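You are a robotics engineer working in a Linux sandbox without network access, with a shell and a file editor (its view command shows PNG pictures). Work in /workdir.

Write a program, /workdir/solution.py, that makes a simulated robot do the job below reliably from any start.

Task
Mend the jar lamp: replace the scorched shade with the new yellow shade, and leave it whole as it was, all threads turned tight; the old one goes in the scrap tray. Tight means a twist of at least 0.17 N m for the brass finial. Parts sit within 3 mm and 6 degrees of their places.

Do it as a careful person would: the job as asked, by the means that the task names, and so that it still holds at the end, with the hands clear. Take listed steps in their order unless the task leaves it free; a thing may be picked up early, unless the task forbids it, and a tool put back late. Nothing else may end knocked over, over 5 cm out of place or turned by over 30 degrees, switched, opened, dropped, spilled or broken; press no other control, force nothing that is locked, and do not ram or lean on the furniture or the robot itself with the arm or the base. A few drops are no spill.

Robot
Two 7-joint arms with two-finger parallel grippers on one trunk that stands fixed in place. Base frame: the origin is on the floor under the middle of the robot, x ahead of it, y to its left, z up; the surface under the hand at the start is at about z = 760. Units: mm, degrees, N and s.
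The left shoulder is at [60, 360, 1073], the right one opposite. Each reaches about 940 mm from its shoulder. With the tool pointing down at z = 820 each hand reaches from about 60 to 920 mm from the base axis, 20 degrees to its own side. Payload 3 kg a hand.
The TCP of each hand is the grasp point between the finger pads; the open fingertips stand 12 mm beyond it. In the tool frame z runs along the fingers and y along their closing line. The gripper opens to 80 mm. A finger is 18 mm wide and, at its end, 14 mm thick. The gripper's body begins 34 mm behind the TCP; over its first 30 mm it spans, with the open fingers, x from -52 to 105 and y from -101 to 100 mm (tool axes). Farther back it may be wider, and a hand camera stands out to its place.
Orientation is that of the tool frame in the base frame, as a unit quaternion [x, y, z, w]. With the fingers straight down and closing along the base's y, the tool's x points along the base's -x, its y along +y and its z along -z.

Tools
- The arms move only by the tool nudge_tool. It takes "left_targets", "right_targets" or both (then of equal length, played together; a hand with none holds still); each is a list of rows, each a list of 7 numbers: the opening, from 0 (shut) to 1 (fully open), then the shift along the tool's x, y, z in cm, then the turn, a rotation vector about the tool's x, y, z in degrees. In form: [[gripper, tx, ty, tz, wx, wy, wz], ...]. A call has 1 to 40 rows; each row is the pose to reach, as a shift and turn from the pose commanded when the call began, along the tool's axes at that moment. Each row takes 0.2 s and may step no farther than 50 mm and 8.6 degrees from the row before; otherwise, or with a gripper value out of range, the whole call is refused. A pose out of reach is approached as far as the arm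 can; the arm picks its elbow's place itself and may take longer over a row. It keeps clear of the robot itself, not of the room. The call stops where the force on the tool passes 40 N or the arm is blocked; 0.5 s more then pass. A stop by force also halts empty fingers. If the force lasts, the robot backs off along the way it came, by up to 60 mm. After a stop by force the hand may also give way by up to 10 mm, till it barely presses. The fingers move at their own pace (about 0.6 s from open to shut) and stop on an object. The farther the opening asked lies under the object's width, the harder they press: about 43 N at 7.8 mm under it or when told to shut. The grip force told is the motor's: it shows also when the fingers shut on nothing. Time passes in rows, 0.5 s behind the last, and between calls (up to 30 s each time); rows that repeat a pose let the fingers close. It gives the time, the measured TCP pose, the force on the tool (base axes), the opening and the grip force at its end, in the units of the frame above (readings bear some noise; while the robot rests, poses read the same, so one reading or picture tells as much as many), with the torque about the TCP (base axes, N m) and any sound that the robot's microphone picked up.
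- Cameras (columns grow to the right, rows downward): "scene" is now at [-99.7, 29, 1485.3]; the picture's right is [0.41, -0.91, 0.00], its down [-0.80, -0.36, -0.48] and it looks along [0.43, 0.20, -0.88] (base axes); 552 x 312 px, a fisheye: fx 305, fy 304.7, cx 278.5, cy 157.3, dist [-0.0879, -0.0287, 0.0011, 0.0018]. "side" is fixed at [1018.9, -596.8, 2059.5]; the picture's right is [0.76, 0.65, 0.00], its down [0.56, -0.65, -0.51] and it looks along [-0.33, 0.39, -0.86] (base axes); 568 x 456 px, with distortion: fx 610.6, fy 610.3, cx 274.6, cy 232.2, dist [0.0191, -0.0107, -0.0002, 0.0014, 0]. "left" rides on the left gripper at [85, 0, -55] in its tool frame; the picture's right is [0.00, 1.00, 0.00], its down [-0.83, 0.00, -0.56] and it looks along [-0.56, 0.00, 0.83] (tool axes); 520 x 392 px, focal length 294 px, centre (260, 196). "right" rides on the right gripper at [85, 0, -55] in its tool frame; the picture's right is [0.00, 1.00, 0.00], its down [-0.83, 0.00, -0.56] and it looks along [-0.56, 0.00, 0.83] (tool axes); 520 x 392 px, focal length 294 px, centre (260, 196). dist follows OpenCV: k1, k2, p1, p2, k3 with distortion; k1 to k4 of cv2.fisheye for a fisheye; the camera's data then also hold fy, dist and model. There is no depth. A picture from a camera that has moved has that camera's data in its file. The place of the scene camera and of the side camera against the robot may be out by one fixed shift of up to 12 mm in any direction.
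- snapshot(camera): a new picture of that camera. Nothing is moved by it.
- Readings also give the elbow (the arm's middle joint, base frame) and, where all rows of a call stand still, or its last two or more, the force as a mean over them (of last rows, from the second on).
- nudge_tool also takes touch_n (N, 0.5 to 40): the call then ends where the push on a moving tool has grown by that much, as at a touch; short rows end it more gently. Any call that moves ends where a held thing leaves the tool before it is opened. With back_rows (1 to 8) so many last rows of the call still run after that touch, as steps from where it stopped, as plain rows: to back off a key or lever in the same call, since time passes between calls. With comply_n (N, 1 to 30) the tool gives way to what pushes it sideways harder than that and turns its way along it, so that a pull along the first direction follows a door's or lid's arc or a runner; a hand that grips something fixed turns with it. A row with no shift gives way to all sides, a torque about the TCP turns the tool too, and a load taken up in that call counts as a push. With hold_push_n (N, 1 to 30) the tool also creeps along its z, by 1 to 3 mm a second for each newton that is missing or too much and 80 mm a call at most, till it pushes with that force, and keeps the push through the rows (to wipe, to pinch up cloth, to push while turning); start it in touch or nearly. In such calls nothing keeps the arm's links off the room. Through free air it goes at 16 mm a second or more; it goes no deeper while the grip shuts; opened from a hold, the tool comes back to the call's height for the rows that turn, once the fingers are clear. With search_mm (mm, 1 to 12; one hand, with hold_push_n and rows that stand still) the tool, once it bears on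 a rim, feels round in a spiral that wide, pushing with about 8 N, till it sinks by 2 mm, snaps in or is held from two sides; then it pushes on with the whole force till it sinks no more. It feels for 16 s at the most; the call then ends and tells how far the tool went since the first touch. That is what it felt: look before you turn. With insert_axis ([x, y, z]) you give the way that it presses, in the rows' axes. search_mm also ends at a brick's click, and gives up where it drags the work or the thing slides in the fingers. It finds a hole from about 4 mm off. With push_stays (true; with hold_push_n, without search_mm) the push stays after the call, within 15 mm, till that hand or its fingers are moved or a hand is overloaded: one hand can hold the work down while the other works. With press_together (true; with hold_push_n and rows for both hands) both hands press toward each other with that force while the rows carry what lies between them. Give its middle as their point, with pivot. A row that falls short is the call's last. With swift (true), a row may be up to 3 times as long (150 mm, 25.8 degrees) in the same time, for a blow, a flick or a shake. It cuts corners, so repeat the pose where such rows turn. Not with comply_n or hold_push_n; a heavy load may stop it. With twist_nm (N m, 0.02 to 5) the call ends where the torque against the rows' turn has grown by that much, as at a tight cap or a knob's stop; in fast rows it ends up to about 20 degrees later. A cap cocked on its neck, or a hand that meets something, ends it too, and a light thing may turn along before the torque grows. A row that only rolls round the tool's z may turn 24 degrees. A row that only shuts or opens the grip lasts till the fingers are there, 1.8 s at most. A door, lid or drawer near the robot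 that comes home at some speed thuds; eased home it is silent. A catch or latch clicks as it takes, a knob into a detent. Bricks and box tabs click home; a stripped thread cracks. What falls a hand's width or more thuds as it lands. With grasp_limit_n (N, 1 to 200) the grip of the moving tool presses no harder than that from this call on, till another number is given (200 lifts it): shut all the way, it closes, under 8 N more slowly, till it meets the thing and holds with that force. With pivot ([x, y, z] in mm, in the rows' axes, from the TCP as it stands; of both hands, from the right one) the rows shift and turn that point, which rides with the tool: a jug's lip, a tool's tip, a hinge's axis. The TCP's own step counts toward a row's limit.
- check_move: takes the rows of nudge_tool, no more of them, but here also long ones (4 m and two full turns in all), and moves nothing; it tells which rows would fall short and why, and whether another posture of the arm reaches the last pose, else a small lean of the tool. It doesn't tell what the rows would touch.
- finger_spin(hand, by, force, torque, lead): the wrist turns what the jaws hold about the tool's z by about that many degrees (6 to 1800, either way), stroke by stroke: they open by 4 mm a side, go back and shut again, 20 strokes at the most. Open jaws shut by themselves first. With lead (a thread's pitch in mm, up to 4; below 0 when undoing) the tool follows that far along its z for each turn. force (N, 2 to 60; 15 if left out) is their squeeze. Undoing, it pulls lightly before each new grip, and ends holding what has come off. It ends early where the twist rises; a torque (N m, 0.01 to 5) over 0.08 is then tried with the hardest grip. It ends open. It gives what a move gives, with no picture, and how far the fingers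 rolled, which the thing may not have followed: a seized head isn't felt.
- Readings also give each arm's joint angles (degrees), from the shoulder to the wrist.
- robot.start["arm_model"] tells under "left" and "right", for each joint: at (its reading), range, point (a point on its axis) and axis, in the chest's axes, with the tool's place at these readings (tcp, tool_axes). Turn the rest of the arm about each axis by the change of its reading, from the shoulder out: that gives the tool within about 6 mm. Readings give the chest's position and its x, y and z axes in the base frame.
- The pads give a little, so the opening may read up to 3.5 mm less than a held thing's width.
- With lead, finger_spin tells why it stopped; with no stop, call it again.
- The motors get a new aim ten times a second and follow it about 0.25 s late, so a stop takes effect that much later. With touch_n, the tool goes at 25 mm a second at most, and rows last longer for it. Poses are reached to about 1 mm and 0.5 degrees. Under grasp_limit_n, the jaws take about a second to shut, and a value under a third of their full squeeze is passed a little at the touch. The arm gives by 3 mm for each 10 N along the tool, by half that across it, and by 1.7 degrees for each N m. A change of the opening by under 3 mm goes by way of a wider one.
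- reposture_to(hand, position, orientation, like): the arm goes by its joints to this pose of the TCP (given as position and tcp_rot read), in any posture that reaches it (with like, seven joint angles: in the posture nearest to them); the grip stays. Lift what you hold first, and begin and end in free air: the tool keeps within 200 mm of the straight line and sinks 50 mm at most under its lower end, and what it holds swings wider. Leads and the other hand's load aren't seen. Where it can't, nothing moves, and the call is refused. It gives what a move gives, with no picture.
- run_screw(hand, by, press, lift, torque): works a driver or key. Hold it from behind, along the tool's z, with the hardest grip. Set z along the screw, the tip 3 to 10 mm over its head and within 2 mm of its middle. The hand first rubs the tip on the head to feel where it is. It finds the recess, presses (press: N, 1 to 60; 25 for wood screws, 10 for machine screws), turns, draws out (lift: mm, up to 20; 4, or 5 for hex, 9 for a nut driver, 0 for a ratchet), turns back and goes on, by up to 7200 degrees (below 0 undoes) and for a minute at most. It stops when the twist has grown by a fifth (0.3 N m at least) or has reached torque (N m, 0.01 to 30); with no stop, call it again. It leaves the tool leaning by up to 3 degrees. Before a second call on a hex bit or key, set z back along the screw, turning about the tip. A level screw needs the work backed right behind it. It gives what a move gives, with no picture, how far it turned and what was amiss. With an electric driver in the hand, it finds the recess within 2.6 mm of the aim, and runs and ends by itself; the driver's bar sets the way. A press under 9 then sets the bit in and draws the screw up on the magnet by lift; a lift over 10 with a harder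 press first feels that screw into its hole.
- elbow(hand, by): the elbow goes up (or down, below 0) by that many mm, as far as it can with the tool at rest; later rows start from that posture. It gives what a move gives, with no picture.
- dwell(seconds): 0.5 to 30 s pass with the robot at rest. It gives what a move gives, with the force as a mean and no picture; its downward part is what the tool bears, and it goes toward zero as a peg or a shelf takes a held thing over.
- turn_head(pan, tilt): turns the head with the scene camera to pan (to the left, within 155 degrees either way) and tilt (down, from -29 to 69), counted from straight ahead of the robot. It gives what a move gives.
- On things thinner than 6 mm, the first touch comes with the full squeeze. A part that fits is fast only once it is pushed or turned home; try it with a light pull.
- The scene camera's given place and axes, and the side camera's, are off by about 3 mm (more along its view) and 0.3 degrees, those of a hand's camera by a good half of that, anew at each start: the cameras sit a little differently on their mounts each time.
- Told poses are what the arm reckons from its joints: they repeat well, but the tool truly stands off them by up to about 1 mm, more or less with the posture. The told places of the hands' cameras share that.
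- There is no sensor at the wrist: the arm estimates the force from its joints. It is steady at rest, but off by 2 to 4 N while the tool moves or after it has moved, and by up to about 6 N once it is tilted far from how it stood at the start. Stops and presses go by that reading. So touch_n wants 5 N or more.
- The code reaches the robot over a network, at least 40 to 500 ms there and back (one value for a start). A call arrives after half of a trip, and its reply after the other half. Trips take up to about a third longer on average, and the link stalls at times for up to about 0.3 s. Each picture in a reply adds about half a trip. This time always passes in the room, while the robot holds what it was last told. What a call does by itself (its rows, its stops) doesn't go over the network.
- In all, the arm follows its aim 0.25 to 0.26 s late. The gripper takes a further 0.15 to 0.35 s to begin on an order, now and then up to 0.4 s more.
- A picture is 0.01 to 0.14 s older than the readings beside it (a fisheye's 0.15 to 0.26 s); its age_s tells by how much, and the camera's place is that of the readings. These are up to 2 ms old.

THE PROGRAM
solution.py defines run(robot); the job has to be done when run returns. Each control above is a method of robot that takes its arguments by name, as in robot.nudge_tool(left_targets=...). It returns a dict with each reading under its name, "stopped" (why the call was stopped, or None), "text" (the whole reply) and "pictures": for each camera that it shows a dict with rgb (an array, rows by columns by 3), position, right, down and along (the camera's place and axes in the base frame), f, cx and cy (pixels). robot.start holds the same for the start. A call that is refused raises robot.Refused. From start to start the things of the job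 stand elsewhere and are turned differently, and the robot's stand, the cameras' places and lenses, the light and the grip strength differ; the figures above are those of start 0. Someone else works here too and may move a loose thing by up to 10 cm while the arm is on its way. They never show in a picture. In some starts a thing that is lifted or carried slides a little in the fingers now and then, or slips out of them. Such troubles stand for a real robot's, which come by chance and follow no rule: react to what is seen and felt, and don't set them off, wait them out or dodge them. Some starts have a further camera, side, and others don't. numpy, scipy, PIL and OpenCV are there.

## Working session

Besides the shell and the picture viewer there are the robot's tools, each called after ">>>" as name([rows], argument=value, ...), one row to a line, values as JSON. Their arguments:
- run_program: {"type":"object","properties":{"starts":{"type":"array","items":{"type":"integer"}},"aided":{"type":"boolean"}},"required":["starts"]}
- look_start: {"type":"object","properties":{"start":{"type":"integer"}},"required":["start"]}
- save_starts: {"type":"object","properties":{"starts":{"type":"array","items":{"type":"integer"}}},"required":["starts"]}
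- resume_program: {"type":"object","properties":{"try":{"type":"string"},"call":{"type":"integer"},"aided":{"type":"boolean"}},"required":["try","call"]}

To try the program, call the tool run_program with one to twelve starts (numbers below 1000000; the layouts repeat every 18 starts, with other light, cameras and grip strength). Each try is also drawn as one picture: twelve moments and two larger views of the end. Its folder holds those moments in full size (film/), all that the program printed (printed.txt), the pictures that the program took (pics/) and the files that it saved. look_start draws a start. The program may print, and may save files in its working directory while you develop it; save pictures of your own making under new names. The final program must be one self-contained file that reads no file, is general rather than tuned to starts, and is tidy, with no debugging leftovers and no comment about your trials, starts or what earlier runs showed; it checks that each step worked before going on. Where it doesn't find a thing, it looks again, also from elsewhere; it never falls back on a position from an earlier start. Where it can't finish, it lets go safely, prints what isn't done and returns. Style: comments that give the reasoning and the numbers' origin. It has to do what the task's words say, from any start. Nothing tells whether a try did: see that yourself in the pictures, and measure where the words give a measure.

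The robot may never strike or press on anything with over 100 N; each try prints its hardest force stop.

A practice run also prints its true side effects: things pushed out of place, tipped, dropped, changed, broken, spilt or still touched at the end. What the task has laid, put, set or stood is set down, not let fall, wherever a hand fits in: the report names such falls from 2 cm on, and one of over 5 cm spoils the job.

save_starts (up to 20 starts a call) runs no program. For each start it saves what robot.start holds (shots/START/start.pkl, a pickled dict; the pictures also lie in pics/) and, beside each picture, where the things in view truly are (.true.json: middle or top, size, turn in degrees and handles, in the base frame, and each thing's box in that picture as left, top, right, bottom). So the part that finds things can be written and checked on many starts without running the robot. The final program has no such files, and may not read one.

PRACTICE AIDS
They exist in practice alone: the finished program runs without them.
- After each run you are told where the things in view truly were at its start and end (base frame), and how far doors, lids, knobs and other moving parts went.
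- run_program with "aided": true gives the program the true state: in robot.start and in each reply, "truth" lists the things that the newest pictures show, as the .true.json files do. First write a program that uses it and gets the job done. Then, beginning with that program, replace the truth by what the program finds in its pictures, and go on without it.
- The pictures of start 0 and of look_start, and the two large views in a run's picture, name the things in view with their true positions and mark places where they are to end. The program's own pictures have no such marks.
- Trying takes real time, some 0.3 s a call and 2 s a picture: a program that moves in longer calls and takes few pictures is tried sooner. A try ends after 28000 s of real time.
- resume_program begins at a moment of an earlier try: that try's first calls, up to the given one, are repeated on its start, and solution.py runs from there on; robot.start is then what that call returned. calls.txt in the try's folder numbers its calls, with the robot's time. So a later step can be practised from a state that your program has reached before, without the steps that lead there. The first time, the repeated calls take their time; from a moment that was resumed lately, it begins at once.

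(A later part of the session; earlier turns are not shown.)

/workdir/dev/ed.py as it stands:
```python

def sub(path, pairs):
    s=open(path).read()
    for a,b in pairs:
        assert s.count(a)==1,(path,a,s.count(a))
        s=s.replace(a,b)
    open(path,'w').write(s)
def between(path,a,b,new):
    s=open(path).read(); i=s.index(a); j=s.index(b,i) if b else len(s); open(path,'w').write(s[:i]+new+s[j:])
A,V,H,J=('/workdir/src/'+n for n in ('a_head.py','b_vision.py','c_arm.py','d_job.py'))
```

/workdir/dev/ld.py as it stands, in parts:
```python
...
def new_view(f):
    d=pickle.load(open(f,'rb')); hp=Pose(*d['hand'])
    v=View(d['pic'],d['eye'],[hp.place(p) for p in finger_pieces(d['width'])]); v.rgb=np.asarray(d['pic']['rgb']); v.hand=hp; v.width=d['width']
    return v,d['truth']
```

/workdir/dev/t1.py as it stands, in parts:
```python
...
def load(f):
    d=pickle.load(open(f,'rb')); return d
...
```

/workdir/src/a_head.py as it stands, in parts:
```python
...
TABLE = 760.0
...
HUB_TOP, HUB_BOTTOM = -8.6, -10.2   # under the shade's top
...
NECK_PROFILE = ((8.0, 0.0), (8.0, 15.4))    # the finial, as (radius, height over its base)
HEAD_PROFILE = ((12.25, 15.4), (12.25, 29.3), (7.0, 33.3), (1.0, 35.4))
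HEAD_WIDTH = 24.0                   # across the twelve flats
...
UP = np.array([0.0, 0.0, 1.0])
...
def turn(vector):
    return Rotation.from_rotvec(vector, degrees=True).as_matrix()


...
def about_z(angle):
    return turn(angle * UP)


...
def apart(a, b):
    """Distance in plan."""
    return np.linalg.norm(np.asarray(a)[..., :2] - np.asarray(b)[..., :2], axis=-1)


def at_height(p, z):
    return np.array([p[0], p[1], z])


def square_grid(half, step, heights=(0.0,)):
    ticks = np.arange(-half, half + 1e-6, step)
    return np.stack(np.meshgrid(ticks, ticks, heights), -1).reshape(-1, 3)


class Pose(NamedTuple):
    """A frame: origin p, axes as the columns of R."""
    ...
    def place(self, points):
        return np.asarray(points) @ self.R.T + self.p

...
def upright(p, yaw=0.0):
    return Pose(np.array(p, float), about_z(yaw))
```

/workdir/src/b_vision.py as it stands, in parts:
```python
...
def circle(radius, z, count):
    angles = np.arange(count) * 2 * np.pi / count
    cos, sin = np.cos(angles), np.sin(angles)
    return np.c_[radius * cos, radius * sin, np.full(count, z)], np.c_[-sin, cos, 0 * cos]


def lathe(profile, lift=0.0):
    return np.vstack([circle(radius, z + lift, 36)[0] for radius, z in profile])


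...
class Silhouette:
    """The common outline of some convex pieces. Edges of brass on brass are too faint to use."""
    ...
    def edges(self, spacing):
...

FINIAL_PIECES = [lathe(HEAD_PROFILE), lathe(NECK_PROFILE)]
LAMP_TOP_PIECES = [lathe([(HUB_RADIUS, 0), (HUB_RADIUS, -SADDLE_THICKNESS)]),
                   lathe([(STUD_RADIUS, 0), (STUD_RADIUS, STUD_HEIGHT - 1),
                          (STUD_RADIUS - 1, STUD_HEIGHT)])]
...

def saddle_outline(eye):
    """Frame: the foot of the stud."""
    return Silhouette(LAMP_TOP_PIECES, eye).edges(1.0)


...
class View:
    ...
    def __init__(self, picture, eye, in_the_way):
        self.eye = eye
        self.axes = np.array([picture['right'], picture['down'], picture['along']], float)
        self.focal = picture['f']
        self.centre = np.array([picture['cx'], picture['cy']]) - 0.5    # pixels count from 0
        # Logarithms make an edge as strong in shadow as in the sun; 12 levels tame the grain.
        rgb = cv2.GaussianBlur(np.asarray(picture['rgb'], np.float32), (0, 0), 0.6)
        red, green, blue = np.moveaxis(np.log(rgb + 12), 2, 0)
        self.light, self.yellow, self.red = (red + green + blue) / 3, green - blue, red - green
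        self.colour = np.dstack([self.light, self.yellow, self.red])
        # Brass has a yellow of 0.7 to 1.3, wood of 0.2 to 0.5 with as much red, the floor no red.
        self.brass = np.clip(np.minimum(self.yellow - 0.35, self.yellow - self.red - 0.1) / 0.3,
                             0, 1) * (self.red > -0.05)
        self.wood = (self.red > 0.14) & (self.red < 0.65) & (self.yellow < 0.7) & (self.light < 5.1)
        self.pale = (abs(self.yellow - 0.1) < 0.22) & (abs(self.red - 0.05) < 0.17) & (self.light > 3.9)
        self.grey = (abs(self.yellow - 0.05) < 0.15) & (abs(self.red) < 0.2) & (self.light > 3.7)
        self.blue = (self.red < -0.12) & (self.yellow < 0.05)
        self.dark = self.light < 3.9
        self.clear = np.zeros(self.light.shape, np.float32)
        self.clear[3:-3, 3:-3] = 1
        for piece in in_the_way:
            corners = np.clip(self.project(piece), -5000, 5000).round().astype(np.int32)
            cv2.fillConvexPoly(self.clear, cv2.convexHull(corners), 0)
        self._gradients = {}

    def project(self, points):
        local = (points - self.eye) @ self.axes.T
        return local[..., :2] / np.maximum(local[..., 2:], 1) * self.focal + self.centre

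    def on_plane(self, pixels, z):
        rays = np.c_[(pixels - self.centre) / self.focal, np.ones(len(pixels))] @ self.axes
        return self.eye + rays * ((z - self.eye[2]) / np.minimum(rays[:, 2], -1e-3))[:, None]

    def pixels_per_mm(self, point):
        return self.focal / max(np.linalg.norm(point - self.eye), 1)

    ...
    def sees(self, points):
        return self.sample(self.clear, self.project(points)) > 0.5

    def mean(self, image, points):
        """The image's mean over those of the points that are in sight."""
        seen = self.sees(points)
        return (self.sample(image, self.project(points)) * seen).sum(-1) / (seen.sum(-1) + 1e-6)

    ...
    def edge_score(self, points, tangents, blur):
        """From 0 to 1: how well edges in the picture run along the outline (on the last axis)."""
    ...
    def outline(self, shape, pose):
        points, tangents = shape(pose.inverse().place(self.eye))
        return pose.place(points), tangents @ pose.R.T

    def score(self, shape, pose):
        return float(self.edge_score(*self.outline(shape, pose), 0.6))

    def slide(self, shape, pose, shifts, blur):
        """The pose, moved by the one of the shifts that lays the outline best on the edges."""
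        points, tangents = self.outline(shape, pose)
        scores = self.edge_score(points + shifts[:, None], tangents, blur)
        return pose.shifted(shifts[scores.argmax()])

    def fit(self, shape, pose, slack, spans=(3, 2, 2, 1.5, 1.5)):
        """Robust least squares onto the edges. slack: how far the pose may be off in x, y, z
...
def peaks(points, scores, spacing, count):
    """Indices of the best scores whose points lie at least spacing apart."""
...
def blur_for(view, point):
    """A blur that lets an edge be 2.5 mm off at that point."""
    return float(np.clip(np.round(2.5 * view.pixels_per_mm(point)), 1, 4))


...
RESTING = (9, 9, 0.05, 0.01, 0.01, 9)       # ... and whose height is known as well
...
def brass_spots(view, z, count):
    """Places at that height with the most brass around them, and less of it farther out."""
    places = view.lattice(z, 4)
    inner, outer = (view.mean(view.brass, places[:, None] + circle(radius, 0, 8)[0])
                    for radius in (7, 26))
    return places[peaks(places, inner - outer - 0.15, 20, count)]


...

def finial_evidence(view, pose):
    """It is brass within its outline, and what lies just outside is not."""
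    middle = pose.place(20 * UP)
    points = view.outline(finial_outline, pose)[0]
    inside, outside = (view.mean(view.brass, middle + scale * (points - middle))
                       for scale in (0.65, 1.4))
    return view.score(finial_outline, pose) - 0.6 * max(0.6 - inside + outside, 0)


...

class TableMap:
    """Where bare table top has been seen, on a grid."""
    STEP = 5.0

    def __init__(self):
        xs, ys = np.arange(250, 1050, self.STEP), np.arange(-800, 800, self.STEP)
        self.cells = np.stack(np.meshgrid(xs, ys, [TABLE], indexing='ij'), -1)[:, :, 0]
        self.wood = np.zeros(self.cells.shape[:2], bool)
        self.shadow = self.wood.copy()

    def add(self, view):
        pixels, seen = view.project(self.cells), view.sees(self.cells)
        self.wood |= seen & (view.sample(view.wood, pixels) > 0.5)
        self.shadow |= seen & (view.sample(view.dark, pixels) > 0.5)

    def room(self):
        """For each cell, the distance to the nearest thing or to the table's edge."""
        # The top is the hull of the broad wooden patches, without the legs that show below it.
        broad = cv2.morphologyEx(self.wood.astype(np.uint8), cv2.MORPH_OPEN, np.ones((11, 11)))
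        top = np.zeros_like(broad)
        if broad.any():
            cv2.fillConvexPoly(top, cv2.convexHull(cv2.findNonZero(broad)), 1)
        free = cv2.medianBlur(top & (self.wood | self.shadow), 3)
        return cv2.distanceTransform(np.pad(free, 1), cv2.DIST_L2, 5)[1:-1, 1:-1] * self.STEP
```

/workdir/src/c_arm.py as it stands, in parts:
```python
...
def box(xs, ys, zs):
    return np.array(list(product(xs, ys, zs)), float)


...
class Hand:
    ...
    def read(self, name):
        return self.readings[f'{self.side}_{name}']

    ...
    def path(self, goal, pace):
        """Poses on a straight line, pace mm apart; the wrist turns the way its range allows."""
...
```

```bash
cd /workdir && grep -n -B14 -A8 "yellow shade has left" runs/019_start12/log.txt | grep -v "TRUTH [^y]" | head -24 | cut -c1-170; grep -n -B12 -A1 "finial has left" runs/019_start0/log.txt | head -14 | cut -c1-150
```

```text
298-[ 304.5] #170 l 1 rows (0.3,0.0,0.0,0.0,0.0,0.0,0.0)  -> (707.7,233.7,910.2) yaw -176.3 tilt 0.3 F (0.1,0.7,0.1) Tz -0.12 w 24.2 0.1 j7 -153.3 
299-[ 306.4] #171 l 5 rows (0.3,-0.1,-0.0,-10.5,0.0,0.0,0.0)  -> (706.9,234.0,1015.1) yaw -176.3 tilt 0.2 F (-0.6,0.9,-1.5) Tz -0.11 w 24.2 0.0 j7 -156.3 
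300-[ 310.6] #172 l 17 rows (0.3,2.0,3.7,0.0,-0.2,0.1,-122.8)  -> (729.3,199.0,1015.9) yaw -53.2 tilt 0.4 F (-0.4,0.2,-0.4) Tz -0.15 w 24.2 0.0 j7 -36.0 
301-[ 312.4] #173 l 4 rows (0.3,0.1,-0.0,12.6,-0.0,0.4,0.3)  -> (728.8,198.0,889.2) yaw -54.0 tilt 0.2 F (0.3,1.5,-0.9) Tz -0.07 w 24.2 0.0 j7 -34.9 
303-[ 313.7] #175 snapshot left view 31
304-[ 313.7] >> spot_shade  yellow shade
305-[ 313.7]     settle_shade 0.89 (701.7,235.1,849.6) yaw -53.5 tilt 0.7 (0.1s)
306-[ 315.4] #176 l 1 rows (0.3,0.1,0.0,2.3,-0.1,-0.1,-0.4)  -> (728.8,198.2,867.5) yaw -53.5 tilt 0.1 F (-0.2,1.0,0.2) Tz -0.03 w 24.2 0.0 j7 -34.3 
307-[ 317.3] #177 l 5 rows (0.3,0.1,0.0,2.3,0.1,-0.1,-0.0) {'touch_n': 6.0} -> (728.6,199.8,843.5) yaw -53.5 tilt 0.2 F (-0.8,1.5,0.9) Tz 0.01 w 24.2 0.1 j7 -34.1 
308-[ 318.7] #178 l 1 rows (0.0,0.0,0.0,0.0,0.0,0.0,0.0)  -> (728.6,199.8,843.7) yaw -53.5 tilt 0.2 F (0.0,1.0,1.0) Tz 0.01 w 2.9 32.1 j7 -34.1 
309-[ 318.7]       TRUTH yellow shade ([703.0, 234.0, 805.0], -24.0, 0)
310-[ 320.5] #179 l 5 rows (0.0,0.0,0.0,-2.0,0.0,0.0,0.0)  -> (728.2,199.8,863.7) yaw -53.4 tilt 0.1 F (-1.0,1.0,-1.8) Tz -0.23 w 0.0 24.3 j7 -34.3 
311-[ 320.5]       TRUTH yellow shade ([707.0, 228.0, 805.0], -23.0, 0)
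312:[ 320.5] !! pick_shade Setback the yellow shade has left the fingers
313:[ 320.5] !! fetch_shade Setback the yellow shade has left the fingers
314:[ 320.5] !! fit_new_shade Setback the yellow shade has left the fingers
315-[ 320.5] >> put_down
316-[ 322.0] #180 l 1 rows (0.3,0.0,0.0,0.0,0.0,0.0,0.0)  -> (728.2,199.7,863.5) yaw -53.4 tilt 0.2 F (-0.3,1.1,-1.6) Tz -0.18 w 22.0 0.0 j7 -34.3 
317-[ 325.0] #181 l 11 rows (0.3,0.0,0.0,-15.1,0.0,0.0,0.0)  -> (728.3,200.5,1015.0) yaw -53.4 tilt 0.0 F (0.1,0.4,-1.0) Tz -0.26 w 22.0 0.2 j7 -36.1 
318-[ 325.0] >> fit_new_shade
319-[ 325.0] >> inspect_bare_lamp left
320-[ 327.5] #182 l 6 rows (0.3,-19.7,-12.5,0.0,0.0,0.0,0.0)  -> (744.6,-32.6,1014.6) yaw -53.5 tilt 0.1 F (0.1,1.7,-0.2) Tz -0.21 w 22.0 0.1 j7 -20.7 
321-[ 328.6] #183 l 1 rows (0.3,0.0,0.1,-0.0,0.1,-0.1,-0.1)  -> (746.1,-31.7,1014.6) yaw -53.4 tilt 0.1 F (0.1,1.1,-0.3) Tz -0.08 w 22.0 0.0 j7 -20.9 
322-[ 329.9] #185 snapshot left view 32
407-[ 304.7]     settle_finial 0.72 (525.1,179.8,760.0) yaw 1.6 tilt 0.0 (0.0s)
408-[ 305.6] #214 r 1 rows (0.5,0.1,0.1,0.6,-0.2,-0.2,0.3)  -> (525.7,179.3,813.3) yaw 3.9 tilt 0.2 F (0.2,-3.2,2.6) Tz -0.01 w 40.0 0.0 j7 25.2 
409-[ 307.1] #215 r 1 rows (0.5,0.1,0.0,-0.1,-0.0,0.2,-0.3)  -> (525.6,179.4,813.2) yaw 4.0 tilt 0.2 F (0.8,-2.4,2.3) Tz -0.08 w 40.0 0.0 j7 25.1 
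410-[ 307.9] #216 r 1 rows (0.5,0.0,0.0,-0.1,-0.0,0.2,-0.2)  -> (523.9,180.0,814.1) yaw 4.5 tilt 0.4 F (0.3,-1.7,2.5) Tz -0.08 w 40.0 0.0 j7 24.8 
411-[ 309.9] #217 r 7 rows (0.5,-0.1,-0.0,3.0,-0.2,-0.4,0.3) {'touch_n': 6.0} -> (525.6,179.6,784.2) yaw 4.5 tilt 0.3 F (0.5,-2.4,2.5) Tz 0.06 w 40.0 
412-[ 311.1] #218 r 1 rows (0.0,0.0,0.0,0.0,0.0,0.0,0.0)  -> (525.5,179.6,784.1) yaw 4.5 tilt 0.3 F (0.0,-2.5,2.6) Tz 0.01 w 24.0 42.9 j7 23.7 
413-[ 311.1]       TRUTH brass finial ([525.0, 180.0, 778.0], -176.0, 0)
414-[ 312.2] #219 r 3 rows (0.0,0.0,-0.0,-3.0,0.0,-0.0,-0.0)  -> (525.5,179.4,814.4) yaw 4.5 tilt 0.3 F (0.5,-0.4,1.2) Tz -0.08 w 24.0 42.8 j7 23.9 
415-[ 312.2]       TRUTH brass finial ([525.0, 179.0, 808.0], -176.0, 0)
416-[ 312.2] >> set_finial_on_stud right
417-[ 314.4] #220 r 9 rows (0.0,-0.0,0.1,-20.1,0.0,0.0,0.0)  -> (525.6,179.8,962.0) yaw 4.5 tilt 0.5 F (0.9,-0.2,2.1) Tz -0.06 w 0.0 33.2 j7 27.1 ['st
418-[ 314.4]       TRUTH brass finial ([564.0, 252.0, 773.0], 167.0, 91)
419:[ 314.4] !! set_finial_on_stud Setback the finial has left the fingers
420:[ 314.4] !! fasten_finial Setback the finial has left the fingers
```

```bash
cd /workdir && cat > dev/fd.py <<'E'
"""finial data set: views with the finial loose on the table"""
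exec(open('/workdir/dev/ld.py').read())
import collections
def dataset():
    if os.path.exists('/workdir/dev/fd.pkl'): return pickle.load(open('/workdir/dev/fd.pkl','rb'))
    out=[]
    for f in sorted(glob.glob('/workdir/runs/0*/view_*.pkl')):
        d=pickle.load(open(f,'rb')); t=d['truth'].get('brass finial')
        if not t or t['centre'][2]>779 or 'hand' not in d or d['width']<20 and False: continue
        if d.get('seen') is not None and 'brass finial' not in d['seen']: continue
        v,_=new_view(f); c=np.array(t['centre'],float)
        if v.sees(c+box((-14,14),(-14,14),(-10,10))).mean()<0.9: continue
        if np.linalg.norm(v.hand.p-c)<25: continue
        # hidden behind a shade?
        hid=False
        for n in ('yellow shade','scorched shade'):
            s=d['truth'].get(n)
            if s:
                pts=c+np.linspace(0,1,200)[:,None]*(v.eye-c); sc=np.array(s['centre'],float)
                hid|=((abs(apart(pts,sc)-71)<10)&(abs(pts[:,2]-sc[2])<50)).any()
        if hid: continue
        out.append(dict(f=f,c=c,lying=t['tilt']>45,dist=np.linalg.norm(v.eye-c),key=(f.split('/')[-2],tuple(c))))
    groups=collections.defaultdict(list)
    for o in out: groups[o['key']].append(o)
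    for g in groups.values():
        c=g[0]['c']
        if g[0]['lying']:
            vs=[new_view(o['f'])[0] for o in sorted(g,key=lambda o:o['dist'])[:5]]
            def P(yaw): q=Pose(at_height(c,772.3),about_z(yaw)@turn([0,90,0])); return Pose(q.place(-17.7*UP),q.R)
            sc=[sum(v.score(finial_outline,v.slide(finial_outline,P(y),square_grid(3,1),0.6)) for v in vs) for y in range(0,360,5)]
            pose=P(5*int(np.argmax(sc)))
        else: pose=upright(at_height(c,TABLE))
        for o in g: o['pose']=tuple(pose)
    pickle.dump(out,open('/workdir/dev/fd.pkl','wb')); return out
def tile(v,c,items=(),size=120):
    u=v.project(c); r=max(14,32*v.pixels_per_mm(c)); s=size/(2*r)
    M=np.array([[s,0,size/2-s*u[0]],[0,s,size/2-s*u[1]]]); im=cv2.warpAffine(np.ascontiguousarray(v.rgb[:,:,::-1]),M,(size,size),flags=cv2.INTER_CUBIC)
    for pose,col in items:
        for p in v.project(v.outline(finial_outline,pose)[0])[::3]: cv2.circle(im,tuple((p*s+M[:,2]).round().astype(int).tolist()),0,col,-1)
    return im
def sheet(tiles,cols=13):
    tiles=list(tiles)
    while len(tiles)%cols: tiles.append(np.zeros_like(tiles[0]))
    cv2.imwrite('/workdir/v/m.png',np.vstack([np.hstack(tiles[i:i+cols]) for i in range(0,len(tiles),cols)]))
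if __name__=='__main__':
    D=dataset(); print(len(D),'views;',len({o['key'] for o in D}),'poses;',len({o['key'] for o in D if o['lying']}),'lying; close',sum(o['dist']<330 for o in D))
    rng=np.random.default_rng(0)
    a=[o for o in D if o['dist']<330 and o['lying']]; b=[o for o in D if o['dist']<330 and not o['lying']]; c=[o for o in D if o['dist']>=330]
    sel=[g[i] for g,n in ((a,39),(b,39),(c,26)) for i in rng.permutation(len(g))[:n]]
    sheet([tile(new_view(o['f'])[0],o['c'],[(Pose(*o['pose']),(255,0,255))] if o['lying'] else []) for o in sel])
E
time python3 dev/fd.py
```

```text
510 views; 78 poses; 19 lying; close 317
real	0m16.139s
user	0m10.711s
sys	0m0.634s
```

View /workdir/v/m.png

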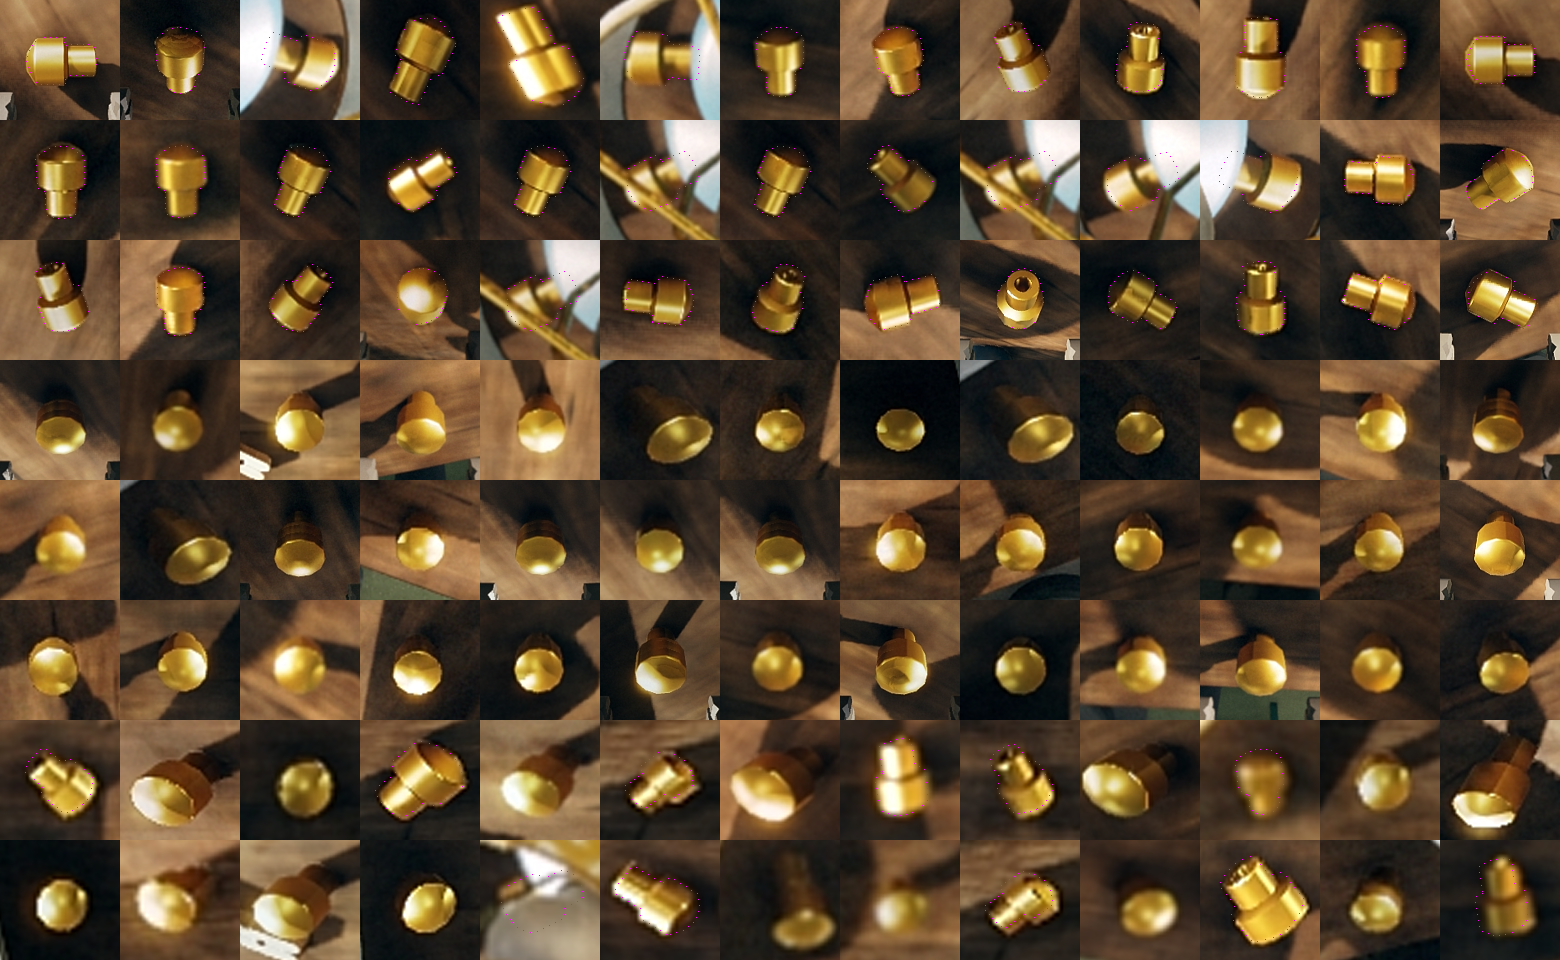

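```bash
cd /workdir && cat > dev/t14.py <<'E'
__name__='x'; exec(open('/workdir/dev/fd.py').read())
from multiprocessing import Pool
CAP_PIECE=lathe(HEAD_PROFILE[1:])
def cap_outline(eye): return Silhouette([CAP_PIECE],eye).edges(1.0)
def shp(pose): return cap_outline if pose.tilt<45 else finial_outline
def feats(view,pose):
    pts=view.outline(shp(pose),pose)[0]; mid=pts.mean(0)
    ins=np.vstack([mid+s*(pts-mid) for s in (0.35,0.7)]); out=mid+1.4*(pts-mid)
    glint=(view.light>5.3)
    b=view.brass
    return [view.score(shp(pose),pose),view.mean(b,ins),view.mean(np.maximum(b,glint),ins),view.mean(b,out),view.mean(np.maximum(b,glint),out),
            view.mean(view.red*b,ins)/(view.mean(b,ins)+1e-6),view.mean(view.light,ins)-view.mean(view.light,out),view.mean(view.yellow,ins)-view.mean(view.yellow,out),view.mean(view.wood|view.dark,out),view.pixels_per_mm(pose.p)]
def cands(view,floor=TABLE):
    found=[]
    for spot in brass_spots(view,floor+20,8):
        px=view.project(spot)[None]; blur=blur_for(view,spot)/2
        g=[upright(view.on_plane(px,floor+30)[0]-30*UP)]
        L=[]
        for yaw in range(0,360,20):
            q=Pose(view.on_plane(px,floor+12.25)[0],about_z(yaw)@turn([0,90,0])); q=view.slide(finial_outline,Pose(q.place(-20*UP),q.R),square_grid(9,1.5),blur)
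            L.append((view.edge_score(*view.outline(finial_outline,q),blur),q))
        g=[view.slide(cap_outline,g[0],square_grid(9,1),blur)]+[q for _,q in sorted(L,key=lambda p:-p[0])[:3]]
        found+=[view.fit(shp(q),q,RESTING) for q in g]
    return found
def work(o):
    v,t=new_view(o['f']); T=Pose(*o['pose']); res=[]
    for q in cands(v):
        d=np.linalg.norm(q.place(17.7*UP)-T.place(17.7*UP)); ang=np.degrees(np.arccos(np.clip(q.R[:,2]@T.R[:,2],-1,1)))
        res.append((feats(v,q),d,ang,tuple(q)))
    return res
D=dataset()
with Pool(2) as p: R=p.map(work,D,8)
pickle.dump(R,open('/workdir/dev/fd_c.pkl','wb'))
E
export OMP_NUM_THREADS=1 OPENBLAS_NUM_THREADS=1; sed -i "s/^__name__='x'; exec(open('\/workdir\/dev\/fd.py').read())/exec(open('\/workdir\/dev\/fd.py').read().split(\"if __name__\")[0])/" dev/t14.py; time python3 dev/t14.py
cat > dev/t15.py <<'E'
exec(open('/workdir/dev/fd.py').read().split("if __name__")[0])
D=dataset(); R=pickle.load(open('/workdir/dev/fd_c.pkl','rb'))
names='edge in_b in_g out_b out_g red dlight dyel woodout ppm'.split()
np.set_printoptions(precision=2,suppress=True,linewidth=160)
for close in (True,False):
  for lying in (False,True):
    T=[];F=[];miss=0
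    for o,r in zip(D,R):
        if (o['dist']<330)!=close: continue
        ok=[x for x in r if x[1]<(4 if close else 8) and x[2]<25]
        if o['lying']==lying:
            if ok: T.append(max(ok,key=lambda x:x[0][0])[0])
            else: miss+=1
        F+=[x[0] for x in r if x[1]>30 and (Pose(*x[3]).tilt>45)==lying and x[0][0]>0.45]
    T=np.array(T);F=np.array(F); print('close',close,'lying',lying,len(T),'miss',miss,'false',len(F))
    for i,n in enumerate(names): print(f'  {n:8s} T',np.percentile(T[:,i],[1,5,50,95]),' F',np.percentile(F[:,i],[5,50,95,99]))
E
python3 dev/t15.py
```

```text
close True lying False 216 miss 0 false 269
  edge     T [0.65 0.7  0.82 0.91]  F [0.46 0.52 0.65 0.72]
  in_b     T [0.56 0.6  0.9  1.  ]  F [0.13 0.93 1.   1.  ]
  in_g     T [0.86 0.92 0.98 1.  ]  F [0.16 0.96 1.   1.  ]
  out_b    T [0.   0.   0.1  0.25]  F [0.04 0.32 0.61 0.7 ]
  out_g    T [0.   0.   0.1  0.25]  F [0.05 0.49 0.8  0.96]
  red      T [0.16 0.2  0.25 0.3 ]  F [0.02 0.13 0.36 0.45]
  dlight   T [0.18 0.24 0.75 1.26]  F [-0.53  0.19  0.8   1.05]
  dyel     T [0.16 0.2  0.55 0.96]  F [-0.06  0.42  0.72  0.76]
  woodout  T [0.5  0.77 0.97 1.  ]  F [0.05 0.44 0.99 1.  ]
  ppm      T [0.89 0.9  1.06 2.09]  F [0.42 0.61 1.3  1.51]
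close True lying True 91 miss 10 false 814
  edge     T [0.38 0.51 0.76 0.85]  F [0.45 0.5  0.64 0.72]
  in_b     T [0.51 0.56 0.86 0.99]  F [0.13 0.8  1.   1.  ]
  in_g     T [0.74 0.78 0.94 0.99]  F [0.21 0.88 1.   1.  ]
  out_b    T [0.   0.   0.   0.06]  F [0.   0.17 0.57 0.88]
  out_g    T [0.   0.   0.   0.17]  F [0.04 0.36 0.82 0.96]
  red      T [0.23 0.24 0.3  0.37]  F [0.05 0.17 0.37 0.43]
  dlight   T [0.02 0.29 0.85 1.22]  F [-0.57  0.27  0.77  0.97]
  dyel     T [0.32 0.36 0.73 1.  ]  F [-0.07  0.43  0.8   0.9 ]
  woodout  T [0.42 0.67 1.   1.  ]  F [0.03 0.5  0.97 1.  ]
  ppm      T [0.93 0.95 1.11 2.17]  F [0.39 0.62 1.12 1.23]
close False lying False 127 miss 5 false 393
  edge     T [0.49 0.55 0.78 0.9 ]  F [0.46 0.51 0.69 0.74]
  in_b     T [0.39 0.42 0.77 0.99]  F [0.57 0.98 1.   1.  ]
  in_g     T [0.74 0.85 0.96 1.  ]  F [0.62 0.98 1.   1.  ]
  out_b    T [0.   0.01 0.19 0.37]  F [0.07 0.38 0.73 0.81]
  out_g    T [0.   0.01 0.19 0.45]  F [0.13 0.48 0.79 0.89]
  red      T [0.14 0.16 0.22 0.26]  F [0.01 0.14 0.33 0.38]
  dlight   T [0.04 0.26 0.9  1.33]  F [-0.45  0.22  0.7   0.84]
  dyel     T [-0.13 -0.05  0.35  0.81]  F [0.14 0.44 0.62 0.72]
  woodout  T [0.09 0.53 0.89 1.  ]  F [0.07 0.44 0.75 0.87]
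  ppm      T [0.4  0.41 0.58 0.8 ]  F [0.32 0.43 0.91 1.24]
close False lying True 40 miss 21 false 1538
  edge     T [0.61 0.63 0.73 0.82]  F [0.45 0.5  0.62 0.67]
  in_b     T [0.5  0.53 0.88 0.99]  F [0.51 0.92 1.   1.  ]
  in_g     T [0.75 0.79 0.95 0.99]  F [0.61 0.94 1.   1.  ]
  out_b    T [0.   0.   0.02 0.14]  F [0.03 0.18 0.39 0.62]
  out_g    T [0.   0.   0.02 0.18]  F [0.1  0.35 0.61 0.78]
  red      T [0.16 0.17 0.27 0.35]  F [0.03 0.12 0.31 0.35]
  dlight   T [0.24 0.51 0.91 1.24]  F [-0.45  0.36  0.71  0.91]
  dyel     T [0.06 0.2  0.61 0.82]  F [0.22 0.54 0.75 0.8 ]
  woodout  T [0.82 0.86 0.99 1.  ]  F [0.08 0.54 0.79 0.9 ]
  ppm      T [0.33 0.37 0.47 0.86]  F [0.32 0.41 0.81 1.04]
real	2m20.976s
user	4m34.183s
sys	0m3.647s
```

```bash
cd /workdir && cat > dev/t15.py <<'E'
exec(open('/workdir/dev/fd.py').read().split("if __name__")[0])
D=dataset(); R=pickle.load(open('/workdir/dev/fd_c.pkl','rb'))
def ev(f):
    edge,ib,ig,ob,og,red,dl,dy,wo,ppm=f
    return edge-max(0.85-ig,0)-max(0.45-ib,0)-max(ob-0.2,0)-0.6*max(0.8-wo,0)-3*max(0.17-red,0)
tiles=[]
for close in (True,False):
    good=wrong_att=other=0; T=[];F=[];M=[]
    for o,r in zip(D,R):
        if (o['dist']<330)!=close: continue
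        ok=[ev(x[0]) for x in r if x[1]<(4 if close else 8) and x[2]<25]; t=max(ok,default=0)
        att=max([x for x in r if x[1]<25 and x[2]>25],key=lambda x:ev(x[0]),default=None); oth=max([x for x in r if x[1]>=25],key=lambda x:ev(x[0]),default=None)
        a=ev(att[0]) if att else 0; f=ev(oth[0]) if oth else 0
        T.append(t);F.append(f)
        if t>0: M.append(t-a)
        if close and (t<0.55 or a>t-0.03) and len(tiles)<39:
            v=new_view(o['f'])[0]; im=tile(v,o['c'],[(Pose(*att[3]),(0,0,255))] if att else []); cv2.putText(im,f'{t:.2f} a{a:.2f}',(2,12),0,0.4,(0,255,0)); tiles.append(im)
        if f>0.56 and len(tiles)<91:
            v=new_view(o['f'])[0]; q=Pose(*oth[3]); im=tile(v,q.place(18*UP),[(q,(255,0,255))]); cv2.putText(im,f'F {f:.2f} {oth[0][-1]:.1f}',(2,12),0,0.4,(0,255,255)); tiles.append(im)
    print(close,'T',np.percentile(T,[3,5,10,50]).round(2),'F',np.percentile(F,[50,90,95,99,100]).round(2),'margin',np.percentile(M,[1,3,5,10,50]).round(2))
sheet(tiles)
E
python3 dev/t15.py
```

```text
True T [0.07 0.51 0.64 0.79] F [0.   0.38 0.44 0.53 0.69] margin [-0.01  0.08  0.12  0.15  0.29]
False T [0.  0.  0.  0.7] F [0.33 0.51 0.55 0.61 0.62] margin [-0.26 -0.18 -0.11 -0.05  0.22]
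```

View /workdir/v/m.png

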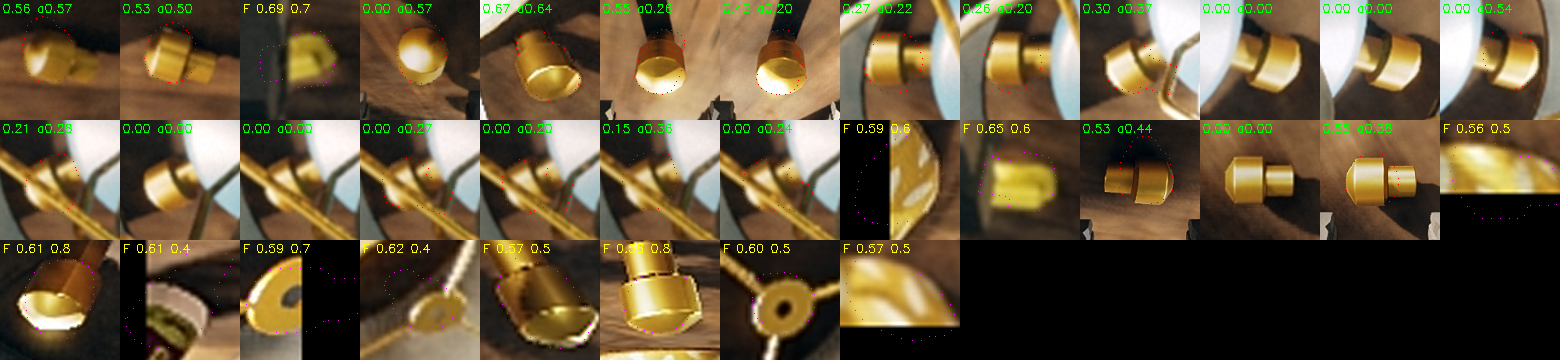

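```bash
cd /workdir && python3 - <<'E'
exec(open('dev/ed.py').read())
sub(V,[("""def saddle_outline(eye):""",'''def cap_outline(eye):
    """All that shows of a finial that stands on the table: its sides mirror the wood."""
    return Silhouette([CAP_PIECE], eye).edges(1.0)


def saddle_outline(eye):'''),
("""FINIAL_PIECES = [lathe(HEAD_PROFILE), lathe(NECK_PROFILE)]
""","""FINIAL_PIECES = [lathe(HEAD_PROFILE), lathe(NECK_PROFILE)]
CAP_PIECE = lathe(HEAD_PROFILE[1:])
"""),
("""        self.wood = (self.red > 0.14)""","""        self.shine = np.maximum(self.brass, self.light > 5.3)      # brass, or a glint on it
        self.wood = (self.red > 0.14)"""),
])
between(V,"def finial_evidence","class TableMap",'''def finial_evidence(view, shape, pose):
    """It shines within its outline, in a yellow that isn't greenish; what lies outside doesn't."""
    points = view.outline(shape, pose)[0]
    middle = points.mean(0)
    core, skin, outside = (middle + scale * (points - middle) for scale in (0.35, 0.7, 1.4))
    inside = np.vstack([core, skin])
    brass = view.mean(view.brass, inside)
    redness = view.mean(view.red * view.brass, inside) / max(brass, 0.01)
    lacks = (0.85 - view.mean(view.shine, inside), 0.35 - brass, 3 * (0.17 - redness),
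             view.mean(view.brass, outside) - 0.2)
    return view.score(shape, pose) - np.maximum(lacks, 0).sum()


def settle_finial(view, guess, within):
    """The loose finial within so many mm of the guess."""
    shape = cap_outline if guess.tilt < 45 else finial_outline
    pose = view.slide(shape, guess, square_grid(within, 1.5), blur_for(view, guess.p) / 2)
    pose = view.fit(shape, pose, RESTING)
    # It has to be wholly in sight, with wood or the tray around it.
    points = view.outline(shape, pose)[0]
    around = 1.4 * points - 0.4 * points.mean(0)
    lacks = (0.9 - view.sees(points).mean(),
             0.6 * (0.8 - view.mean(view.wood | view.dark | view.grey, around)))
    return finial_evidence(view, shape, pose) - np.maximum(lacks, 0).sum(), pose


def find_finial(view, floor):
    """The finial on a floor of that height, standing or lying."""
    found = []
    for spot in brass_spots(view, floor + 20, 6):
        pixel = view.project(spot)[None]
        guesses = [upright(view.on_plane(pixel, floor + 30)[0] - 30 * UP)]
        for yaw in range(0, 360, 20):
            lying = Pose(view.on_plane(pixel, floor + HEAD_WIDTH / 2)[0],
                         about_z(yaw) @ turn([0, 90, 0]))
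            guesses.append(Pose(lying.place(-20 * UP), lying.R))
        found += [settle_finial(view, guess, 9) for guess in guesses]
    return found


def find_finial_on_stud(view, shade):
    """The finial's pose over that shade's hub; None if it isn't there."""
    seated = shade @ upright(HUB_TOP * UP)
    pose = view.slide(finial_outline, seated, np.arange(-1, 14, 0.5)[:, None] * UP, 1.0)
    pose = view.fit(finial_outline, pose, (0.5, 0.5, 9, 0.01, 0.01, 0.01))
    return pose if finial_evidence(view, finial_outline, pose) > 0.3 else None


''')
sub(V,[("""    inner, outer = (view.mean(view.brass, places[:, None] + circle(radius, 0, 8)[0])
                    for radius in (7, 26))
    return places[peaks(places, inner - outer - 0.15, 20, count)]""",
"""    brass, shine, outer = (view.mean(image, places[:, None] + circle(radius, 0, 8)[0])
                           for image, radius in ((view.brass, 7), (view.shine, 7), (view.brass, 26)))
    return places[peaks(places, np.minimum(shine, 2 * brass) - outer - 0.15, 20, count)]""")])
E
cat > dev/t14.py <<'E'
exec(open('/workdir/dev/fd.py').read().split("if __name__")[0])
from multiprocessing import Pool
def work(o):
    v,t=new_view(o['f']); T=Pose(*o['pose']); res=[]; t0=time.process_time()
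    for e,q in find_finial(v,TABLE):
        hubs=[np.array(t[n]['centre'])+[0,0,36] for n in ('yellow shade','scorched shade') if n in t]
        if any(apart(v.project(h),v.project(q.place(20*UP)))<15 for h in hubs): continue
        d=np.linalg.norm(q.place(17.7*UP)-T.place(17.7*UP)); ang=np.degrees(np.arccos(np.clip(q.R[:,2]@T.R[:,2],-1,1)))
        res.append((e,d,ang,tuple(q)))
    return res
D=dataset()
if 'again' not in sys.argv:
    with Pool(2) as p: R=p.map(work,D,8)
    pickle.dump(R,open('/workdir/dev/fd_c.pkl','wb'))
R=pickle.load(open('/workdir/dev/fd_c.pkl','rb')); tiles=[]
for close in (True,False):
    T=[];F=[];M=[];E=[]
    for o,r in zip(D,R):
        if (o['dist']<330)!=close: continue
        ok=max([x for x in r if x[1]<(4 if close else 10) and x[2]<25],key=lambda x:x[0],default=None); t=ok[0] if ok else 0
        att=max([x for x in r if x[1]<40 and x[2]>25],key=lambda x:x[0],default=None); oth=max([x for x in r if x[1]>=40],key=lambda x:x[0],default=None)
        a=att[0] if att else 0; f=oth[0] if oth else 0
        T.append(t);F.append(f)
        if t>0.5: M.append(t-a); E.append(ok[1:3])
        if (close and (t<0.55 or a>t-0.03) or max(t,a)<0.4) and len(tiles)<60:
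            v=new_view(o['f'])[0]; im=tile(v,o['c'],[(Pose(*att[3]),(0,0,255))] if att else []); cv2.putText(im,f'{t:.2f} a{a:.2f}',(2,12),0,0.4,(0,255,0)); tiles.append(im)
        if f>0.54 and len(tiles)<91:
            v=new_view(o['f'])[0]; q=Pose(*oth[3]); im=tile(v,q.place(18*UP),[(q,(255,0,255))]); cv2.putText(im,f'F {f:.2f} {v.pixels_per_mm(q.p):.1f}',(2,12),0,0.4,(0,255,255)); tiles.append(im)
    print(close,'T',np.percentile(T,[3,5,10,50]).round(2),'F',np.percentile(F,[50,90,95,99,100]).round(2),'margin',np.percentile(M,[1,3,5,10,50]).round(2),'err',np.percentile(E,[50,95],axis=0).round(1).tolist())
sheet(tiles)
E
export OMP_NUM_THREADS=1 OPENBLAS_NUM_THREADS=1; time python3 dev/t14.py
```

```text
True T [0.49 0.55 0.65 0.79] F [0.   0.36 0.4  0.48 0.6 ] margin [0.02 0.1  0.12 0.15 0.29] err [[0.9, 0.0], [2.6, 3.4]]
False T [0.   0.   0.   0.71] F [0.35 0.48 0.51 0.59 0.62] margin [-0.07 -0.04  0.01  0.06  0.22] err [[2.0, 0.0], [5.4, 4.4]]
real	4m51.787s
user	9m25.943s
sys	0m5.235s
```

View /workdir/v/m.png

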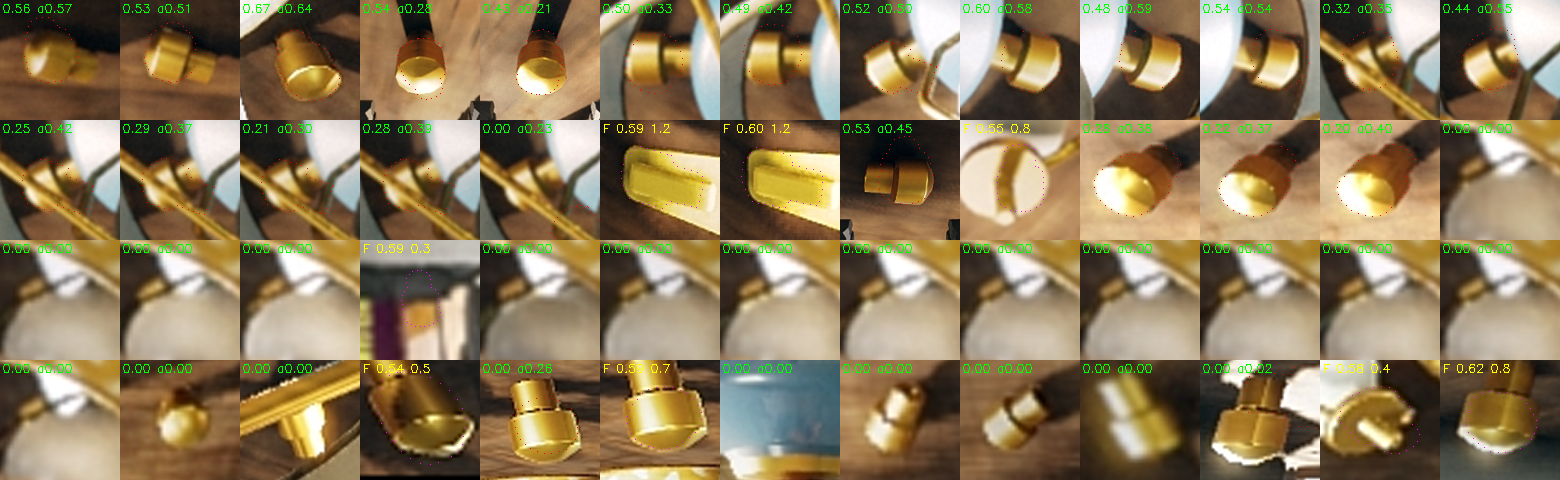

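```bash
cd /workdir && cat > dev/t16.py <<'E'
exec(open('/workdir/dev/fd.py').read().split("if __name__")[0])
D=dataset(); R=pickle.load(open('/workdir/dev/fd_c.pkl','rb'))
def ft(view,pose):
    shape = cap_outline if pose.tilt < 45 else finial_outline
    points = view.outline(shape, pose)[0]; middle = points.mean(0)
    core, skin, outside = (middle + scale * (points - middle) for scale in (0.35, 0.7, 1.4)); inside = np.vstack([core, skin])
    brass = view.mean(view.brass, inside)
    return ' '.join(f'{n} {x:.2f}' for n,x in dict(edge=view.score(shape,pose),shine=view.mean(view.shine,inside),brass=brass,red=view.mean(view.red * view.brass, inside) / max(brass, 0.01),ob=view.mean(view.brass,outside),os=view.mean(view.shine,outside),wood=view.mean(view.wood|view.dark|view.grey,outside),woodred=view.red[view.wood].mean()).items())
for o,r in zip(D,R):
    if 'start0/' in o['f'] and o['lying']: continue
    close=o['dist']<330
    ok=max([x for x in r if x[1]<(4 if close else 10) and x[2]<25],key=lambda x:x[0],default=None); oth=max([x for x in r if x[1]>=40],key=lambda x:x[0],default=None)
    if ok and ok[0]<(0.62 if close else 0.45): print('T',o['f'][14:],int(o['dist']),o['lying'],f'{ok[0]:.2f}',ft(new_view(o['f'])[0],Pose(*ok[3])))
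    if oth and oth[0]>0.54: print('F',o['f'][14:],f'{oth[0]:.2f}',ft(new_view(o['f'])[0],Pose(*oth[3])))
    if not ok and not close:
        v=new_view(o['f'])[0]; s=brass_spots(v,780,30); k=np.where(apart(v.project(s),v.project(o['c']))<20*v.pixels_per_mm(o['c']))[0]; print('miss',o['f'][14:],int(o['dist']),o['c'],k)
E
python3 dev/t16.py
```

```text
T 019_start10/view_028.pkl 447 False 0.44 edge 0.54 shine 0.94 brass 0.91 red 0.23 ob 0.29 os 0.29 wood 0.77 woodred 0.27
F 019_start12/view_032.pkl 0.55 edge 0.57 shine 0.87 brass 0.33 red 0.31 ob 0.05 os 0.44 wood 0.80 woodred 0.26
T 019_start2/view_038.pkl 131 False 0.54 edge 0.70 shine 0.98 brass 0.58 red 0.28 ob 0.10 os 0.10 wood 0.52 woodred 0.27
T 020_start1/view_025.pkl 417 False 0.43 edge 0.65 shine 0.95 brass 0.42 red 0.19 ob 0.37 os 0.52 wood 0.71 woodred 0.24
T 020_start16/view_038.pkl 131 False 0.59 edge 0.78 shine 1.00 brass 0.61 red 0.26 ob 0.19 os 0.19 wood 0.49 woodred 0.27
T 020_start5/view_022.pkl 632 False 0.32 edge 0.48 shine 0.95 brass 0.95 red 0.27 ob 0.33 os 0.36 wood 0.74 woodred 0.30
T 020_start9/view_029.pkl 397 False 0.28 edge 0.69 shine 1.00 brass 0.44 red 0.18 ob 0.17 os 0.23 wood 0.10 woodred 0.25
T 020_start9/view_035.pkl 394 False 0.22 edge 0.65 shine 0.98 brass 0.42 red 0.19 ob 0.15 os 0.15 wood 0.09 woodred 0.24
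T 020_start9/view_036.pkl 393 False 0.20 edge 0.65 shine 1.00 brass 0.40 red 0.18 ob 0.19 os 0.62 wood 0.05 woodred 0.24
T 020_start9/view_038.pkl 130 False 0.43 edge 0.73 shine 1.00 brass 0.61 red 0.26 ob 0.07 os 0.07 wood 0.31 woodred 0.25
T 023_start10/view_028.pkl 448 False 0.39 edge 0.54 shine 0.93 brass 0.91 red 0.23 ob 0.30 os 0.30 wood 0.72 woodred 0.27
T 023_start2/view_038.pkl 674 False 0.41 edge 0.60 shine 0.97 brass 0.50 red 0.23 ob 0.39 os 0.39 wood 0.82 woodred 0.27
F 024_start101/view_028.pkl 0.59 edge 0.62 shine 1.00 brass 1.00 red 0.16 ob 0.05 os 0.45 wood 0.89 woodred 0.27
F 024_start101/view_034.pkl 0.60 edge 0.63 shine 1.00 brass 1.00 red 0.16 ob 0.06 os 0.46 wood 0.81 woodred 0.27
T 024_start102/view_027.pkl 723 False 0.31 edge 0.80 shine 0.96 brass 0.48 red 0.19 ob 0.63 os 0.63 wood 0.71 woodred 0.27
T 024_start102/view_035.pkl 700 False 0.39 edge 0.79 shine 0.98 brass 0.49 red 0.20 ob 0.55 os 0.55 wood 0.73 woodred 0.27
T 024_start102/view_056.pkl 712 False 0.34 edge 0.60 shine 0.96 brass 0.47 red 0.20 ob 0.46 os 0.46 wood 0.80 woodred 0.27
miss 024_start102/view_057.pkl 641 [ 686. -113.  777.] [ 7 28]
miss 024_start103/view_027.pkl 704 [ 570. -180.  777.] [0]
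T 024_start103/view_053.pkl 131 False 0.62 edge 0.69 shine 0.99 brass 0.97 red 0.26 ob 0.25 os 0.25 wood 0.76 woodred 0.27
T 024_start103/view_055.pkl 131 False 0.59 edge 0.79 shine 1.00 brass 0.88 red 0.28 ob 0.15 os 0.15 wood 0.47 woodred 0.27
miss 024_start107/view_038.pkl 384 [ 655. -145.  772.] [ 7 12]
T 024_start107/view_041.pkl 310 True 0.61 edge 0.71 shine 0.74 brass 0.74 red 0.31 ob 0.00 os 0.00 wood 1.00 woodred 0.26
F 024_start108/view_043.pkl 0.54 edge 0.54 shine 0.87 brass 0.87 red 0.30 ob 0.16 os 0.16 wood 0.83 woodred 0.27
F 024_start108/view_044.pkl 0.59 edge 0.59 shine 0.97 brass 0.65 red 0.23 ob 0.16 os 0.19 wood 0.85 woodred 0.24
miss 024_start108/view_044.pkl 332 [500. 114. 777.] [ 0  1  6 19 28]
T 024_start110/view_028.pkl 128 True 0.53 edge 0.64 shine 0.74 brass 0.74 red 0.39 ob 0.00 os 0.00 wood 1.00 woodred 0.25
miss 024_start110/view_044.pkl 459 [719. 106. 773.] []
T 024_start110/view_045.pkl 301 True 0.56 edge 0.65 shine 0.76 brass 0.71 red 0.29 ob 0.01 os 0.01 wood 1.00 woodred 0.28
T 024_start110/view_048.pkl 264 True 0.58 edge 0.64 shine 0.79 brass 0.56 red 0.38 ob 0.00 os 0.00 wood 1.00 woodred 0.24
miss 024_start110/view_051.pkl 662 [689.  37. 773.] [8 9]
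T 024_start110/view_055.pkl 264 True 0.58 edge 0.66 shine 0.77 brass 0.54 red 0.36 ob 0.00 os 0.00 wood 1.00 woodred 0.24
miss 024_start110/view_057.pkl 637 [660.  82. 773.] [ 9 28]
miss 024_start114/view_031.pkl 655 [531. -96. 773.] [ 6 17]
T 024_start117/view_042.pkl 416 False 0.43 edge 0.79 shine 0.90 brass 0.50 red 0.15 ob 0.46 os 0.46 wood 0.74 woodred 0.25
T 024_start117/view_043.pkl 414 False 0.44 edge 0.80 shine 0.78 brass 0.51 red 0.15 ob 0.44 os 0.44 wood 0.87 woodred 0.25
miss 024_start117/view_049.pkl 428 [ 542. -114.  777.] [ 1  6 15 19 24]
F 024_start117/view_064.pkl 0.58 edge 0.59 shine 0.84 brass 0.72 red 0.26 ob 0.15 os 0.37 wood 0.89 woodred 0.25
T 024_start119/view_048.pkl 330 False 0.07 edge 0.48 shine 0.72 brass 0.58 red 0.14 ob 0.29 os 0.29 wood 0.63 woodred 0.23
F 024_start119/view_048.pkl 0.62 edge 0.64 shine 0.91 brass 0.91 red 0.24 ob 0.12 os 0.12 wood 0.76 woodred 0.23
```

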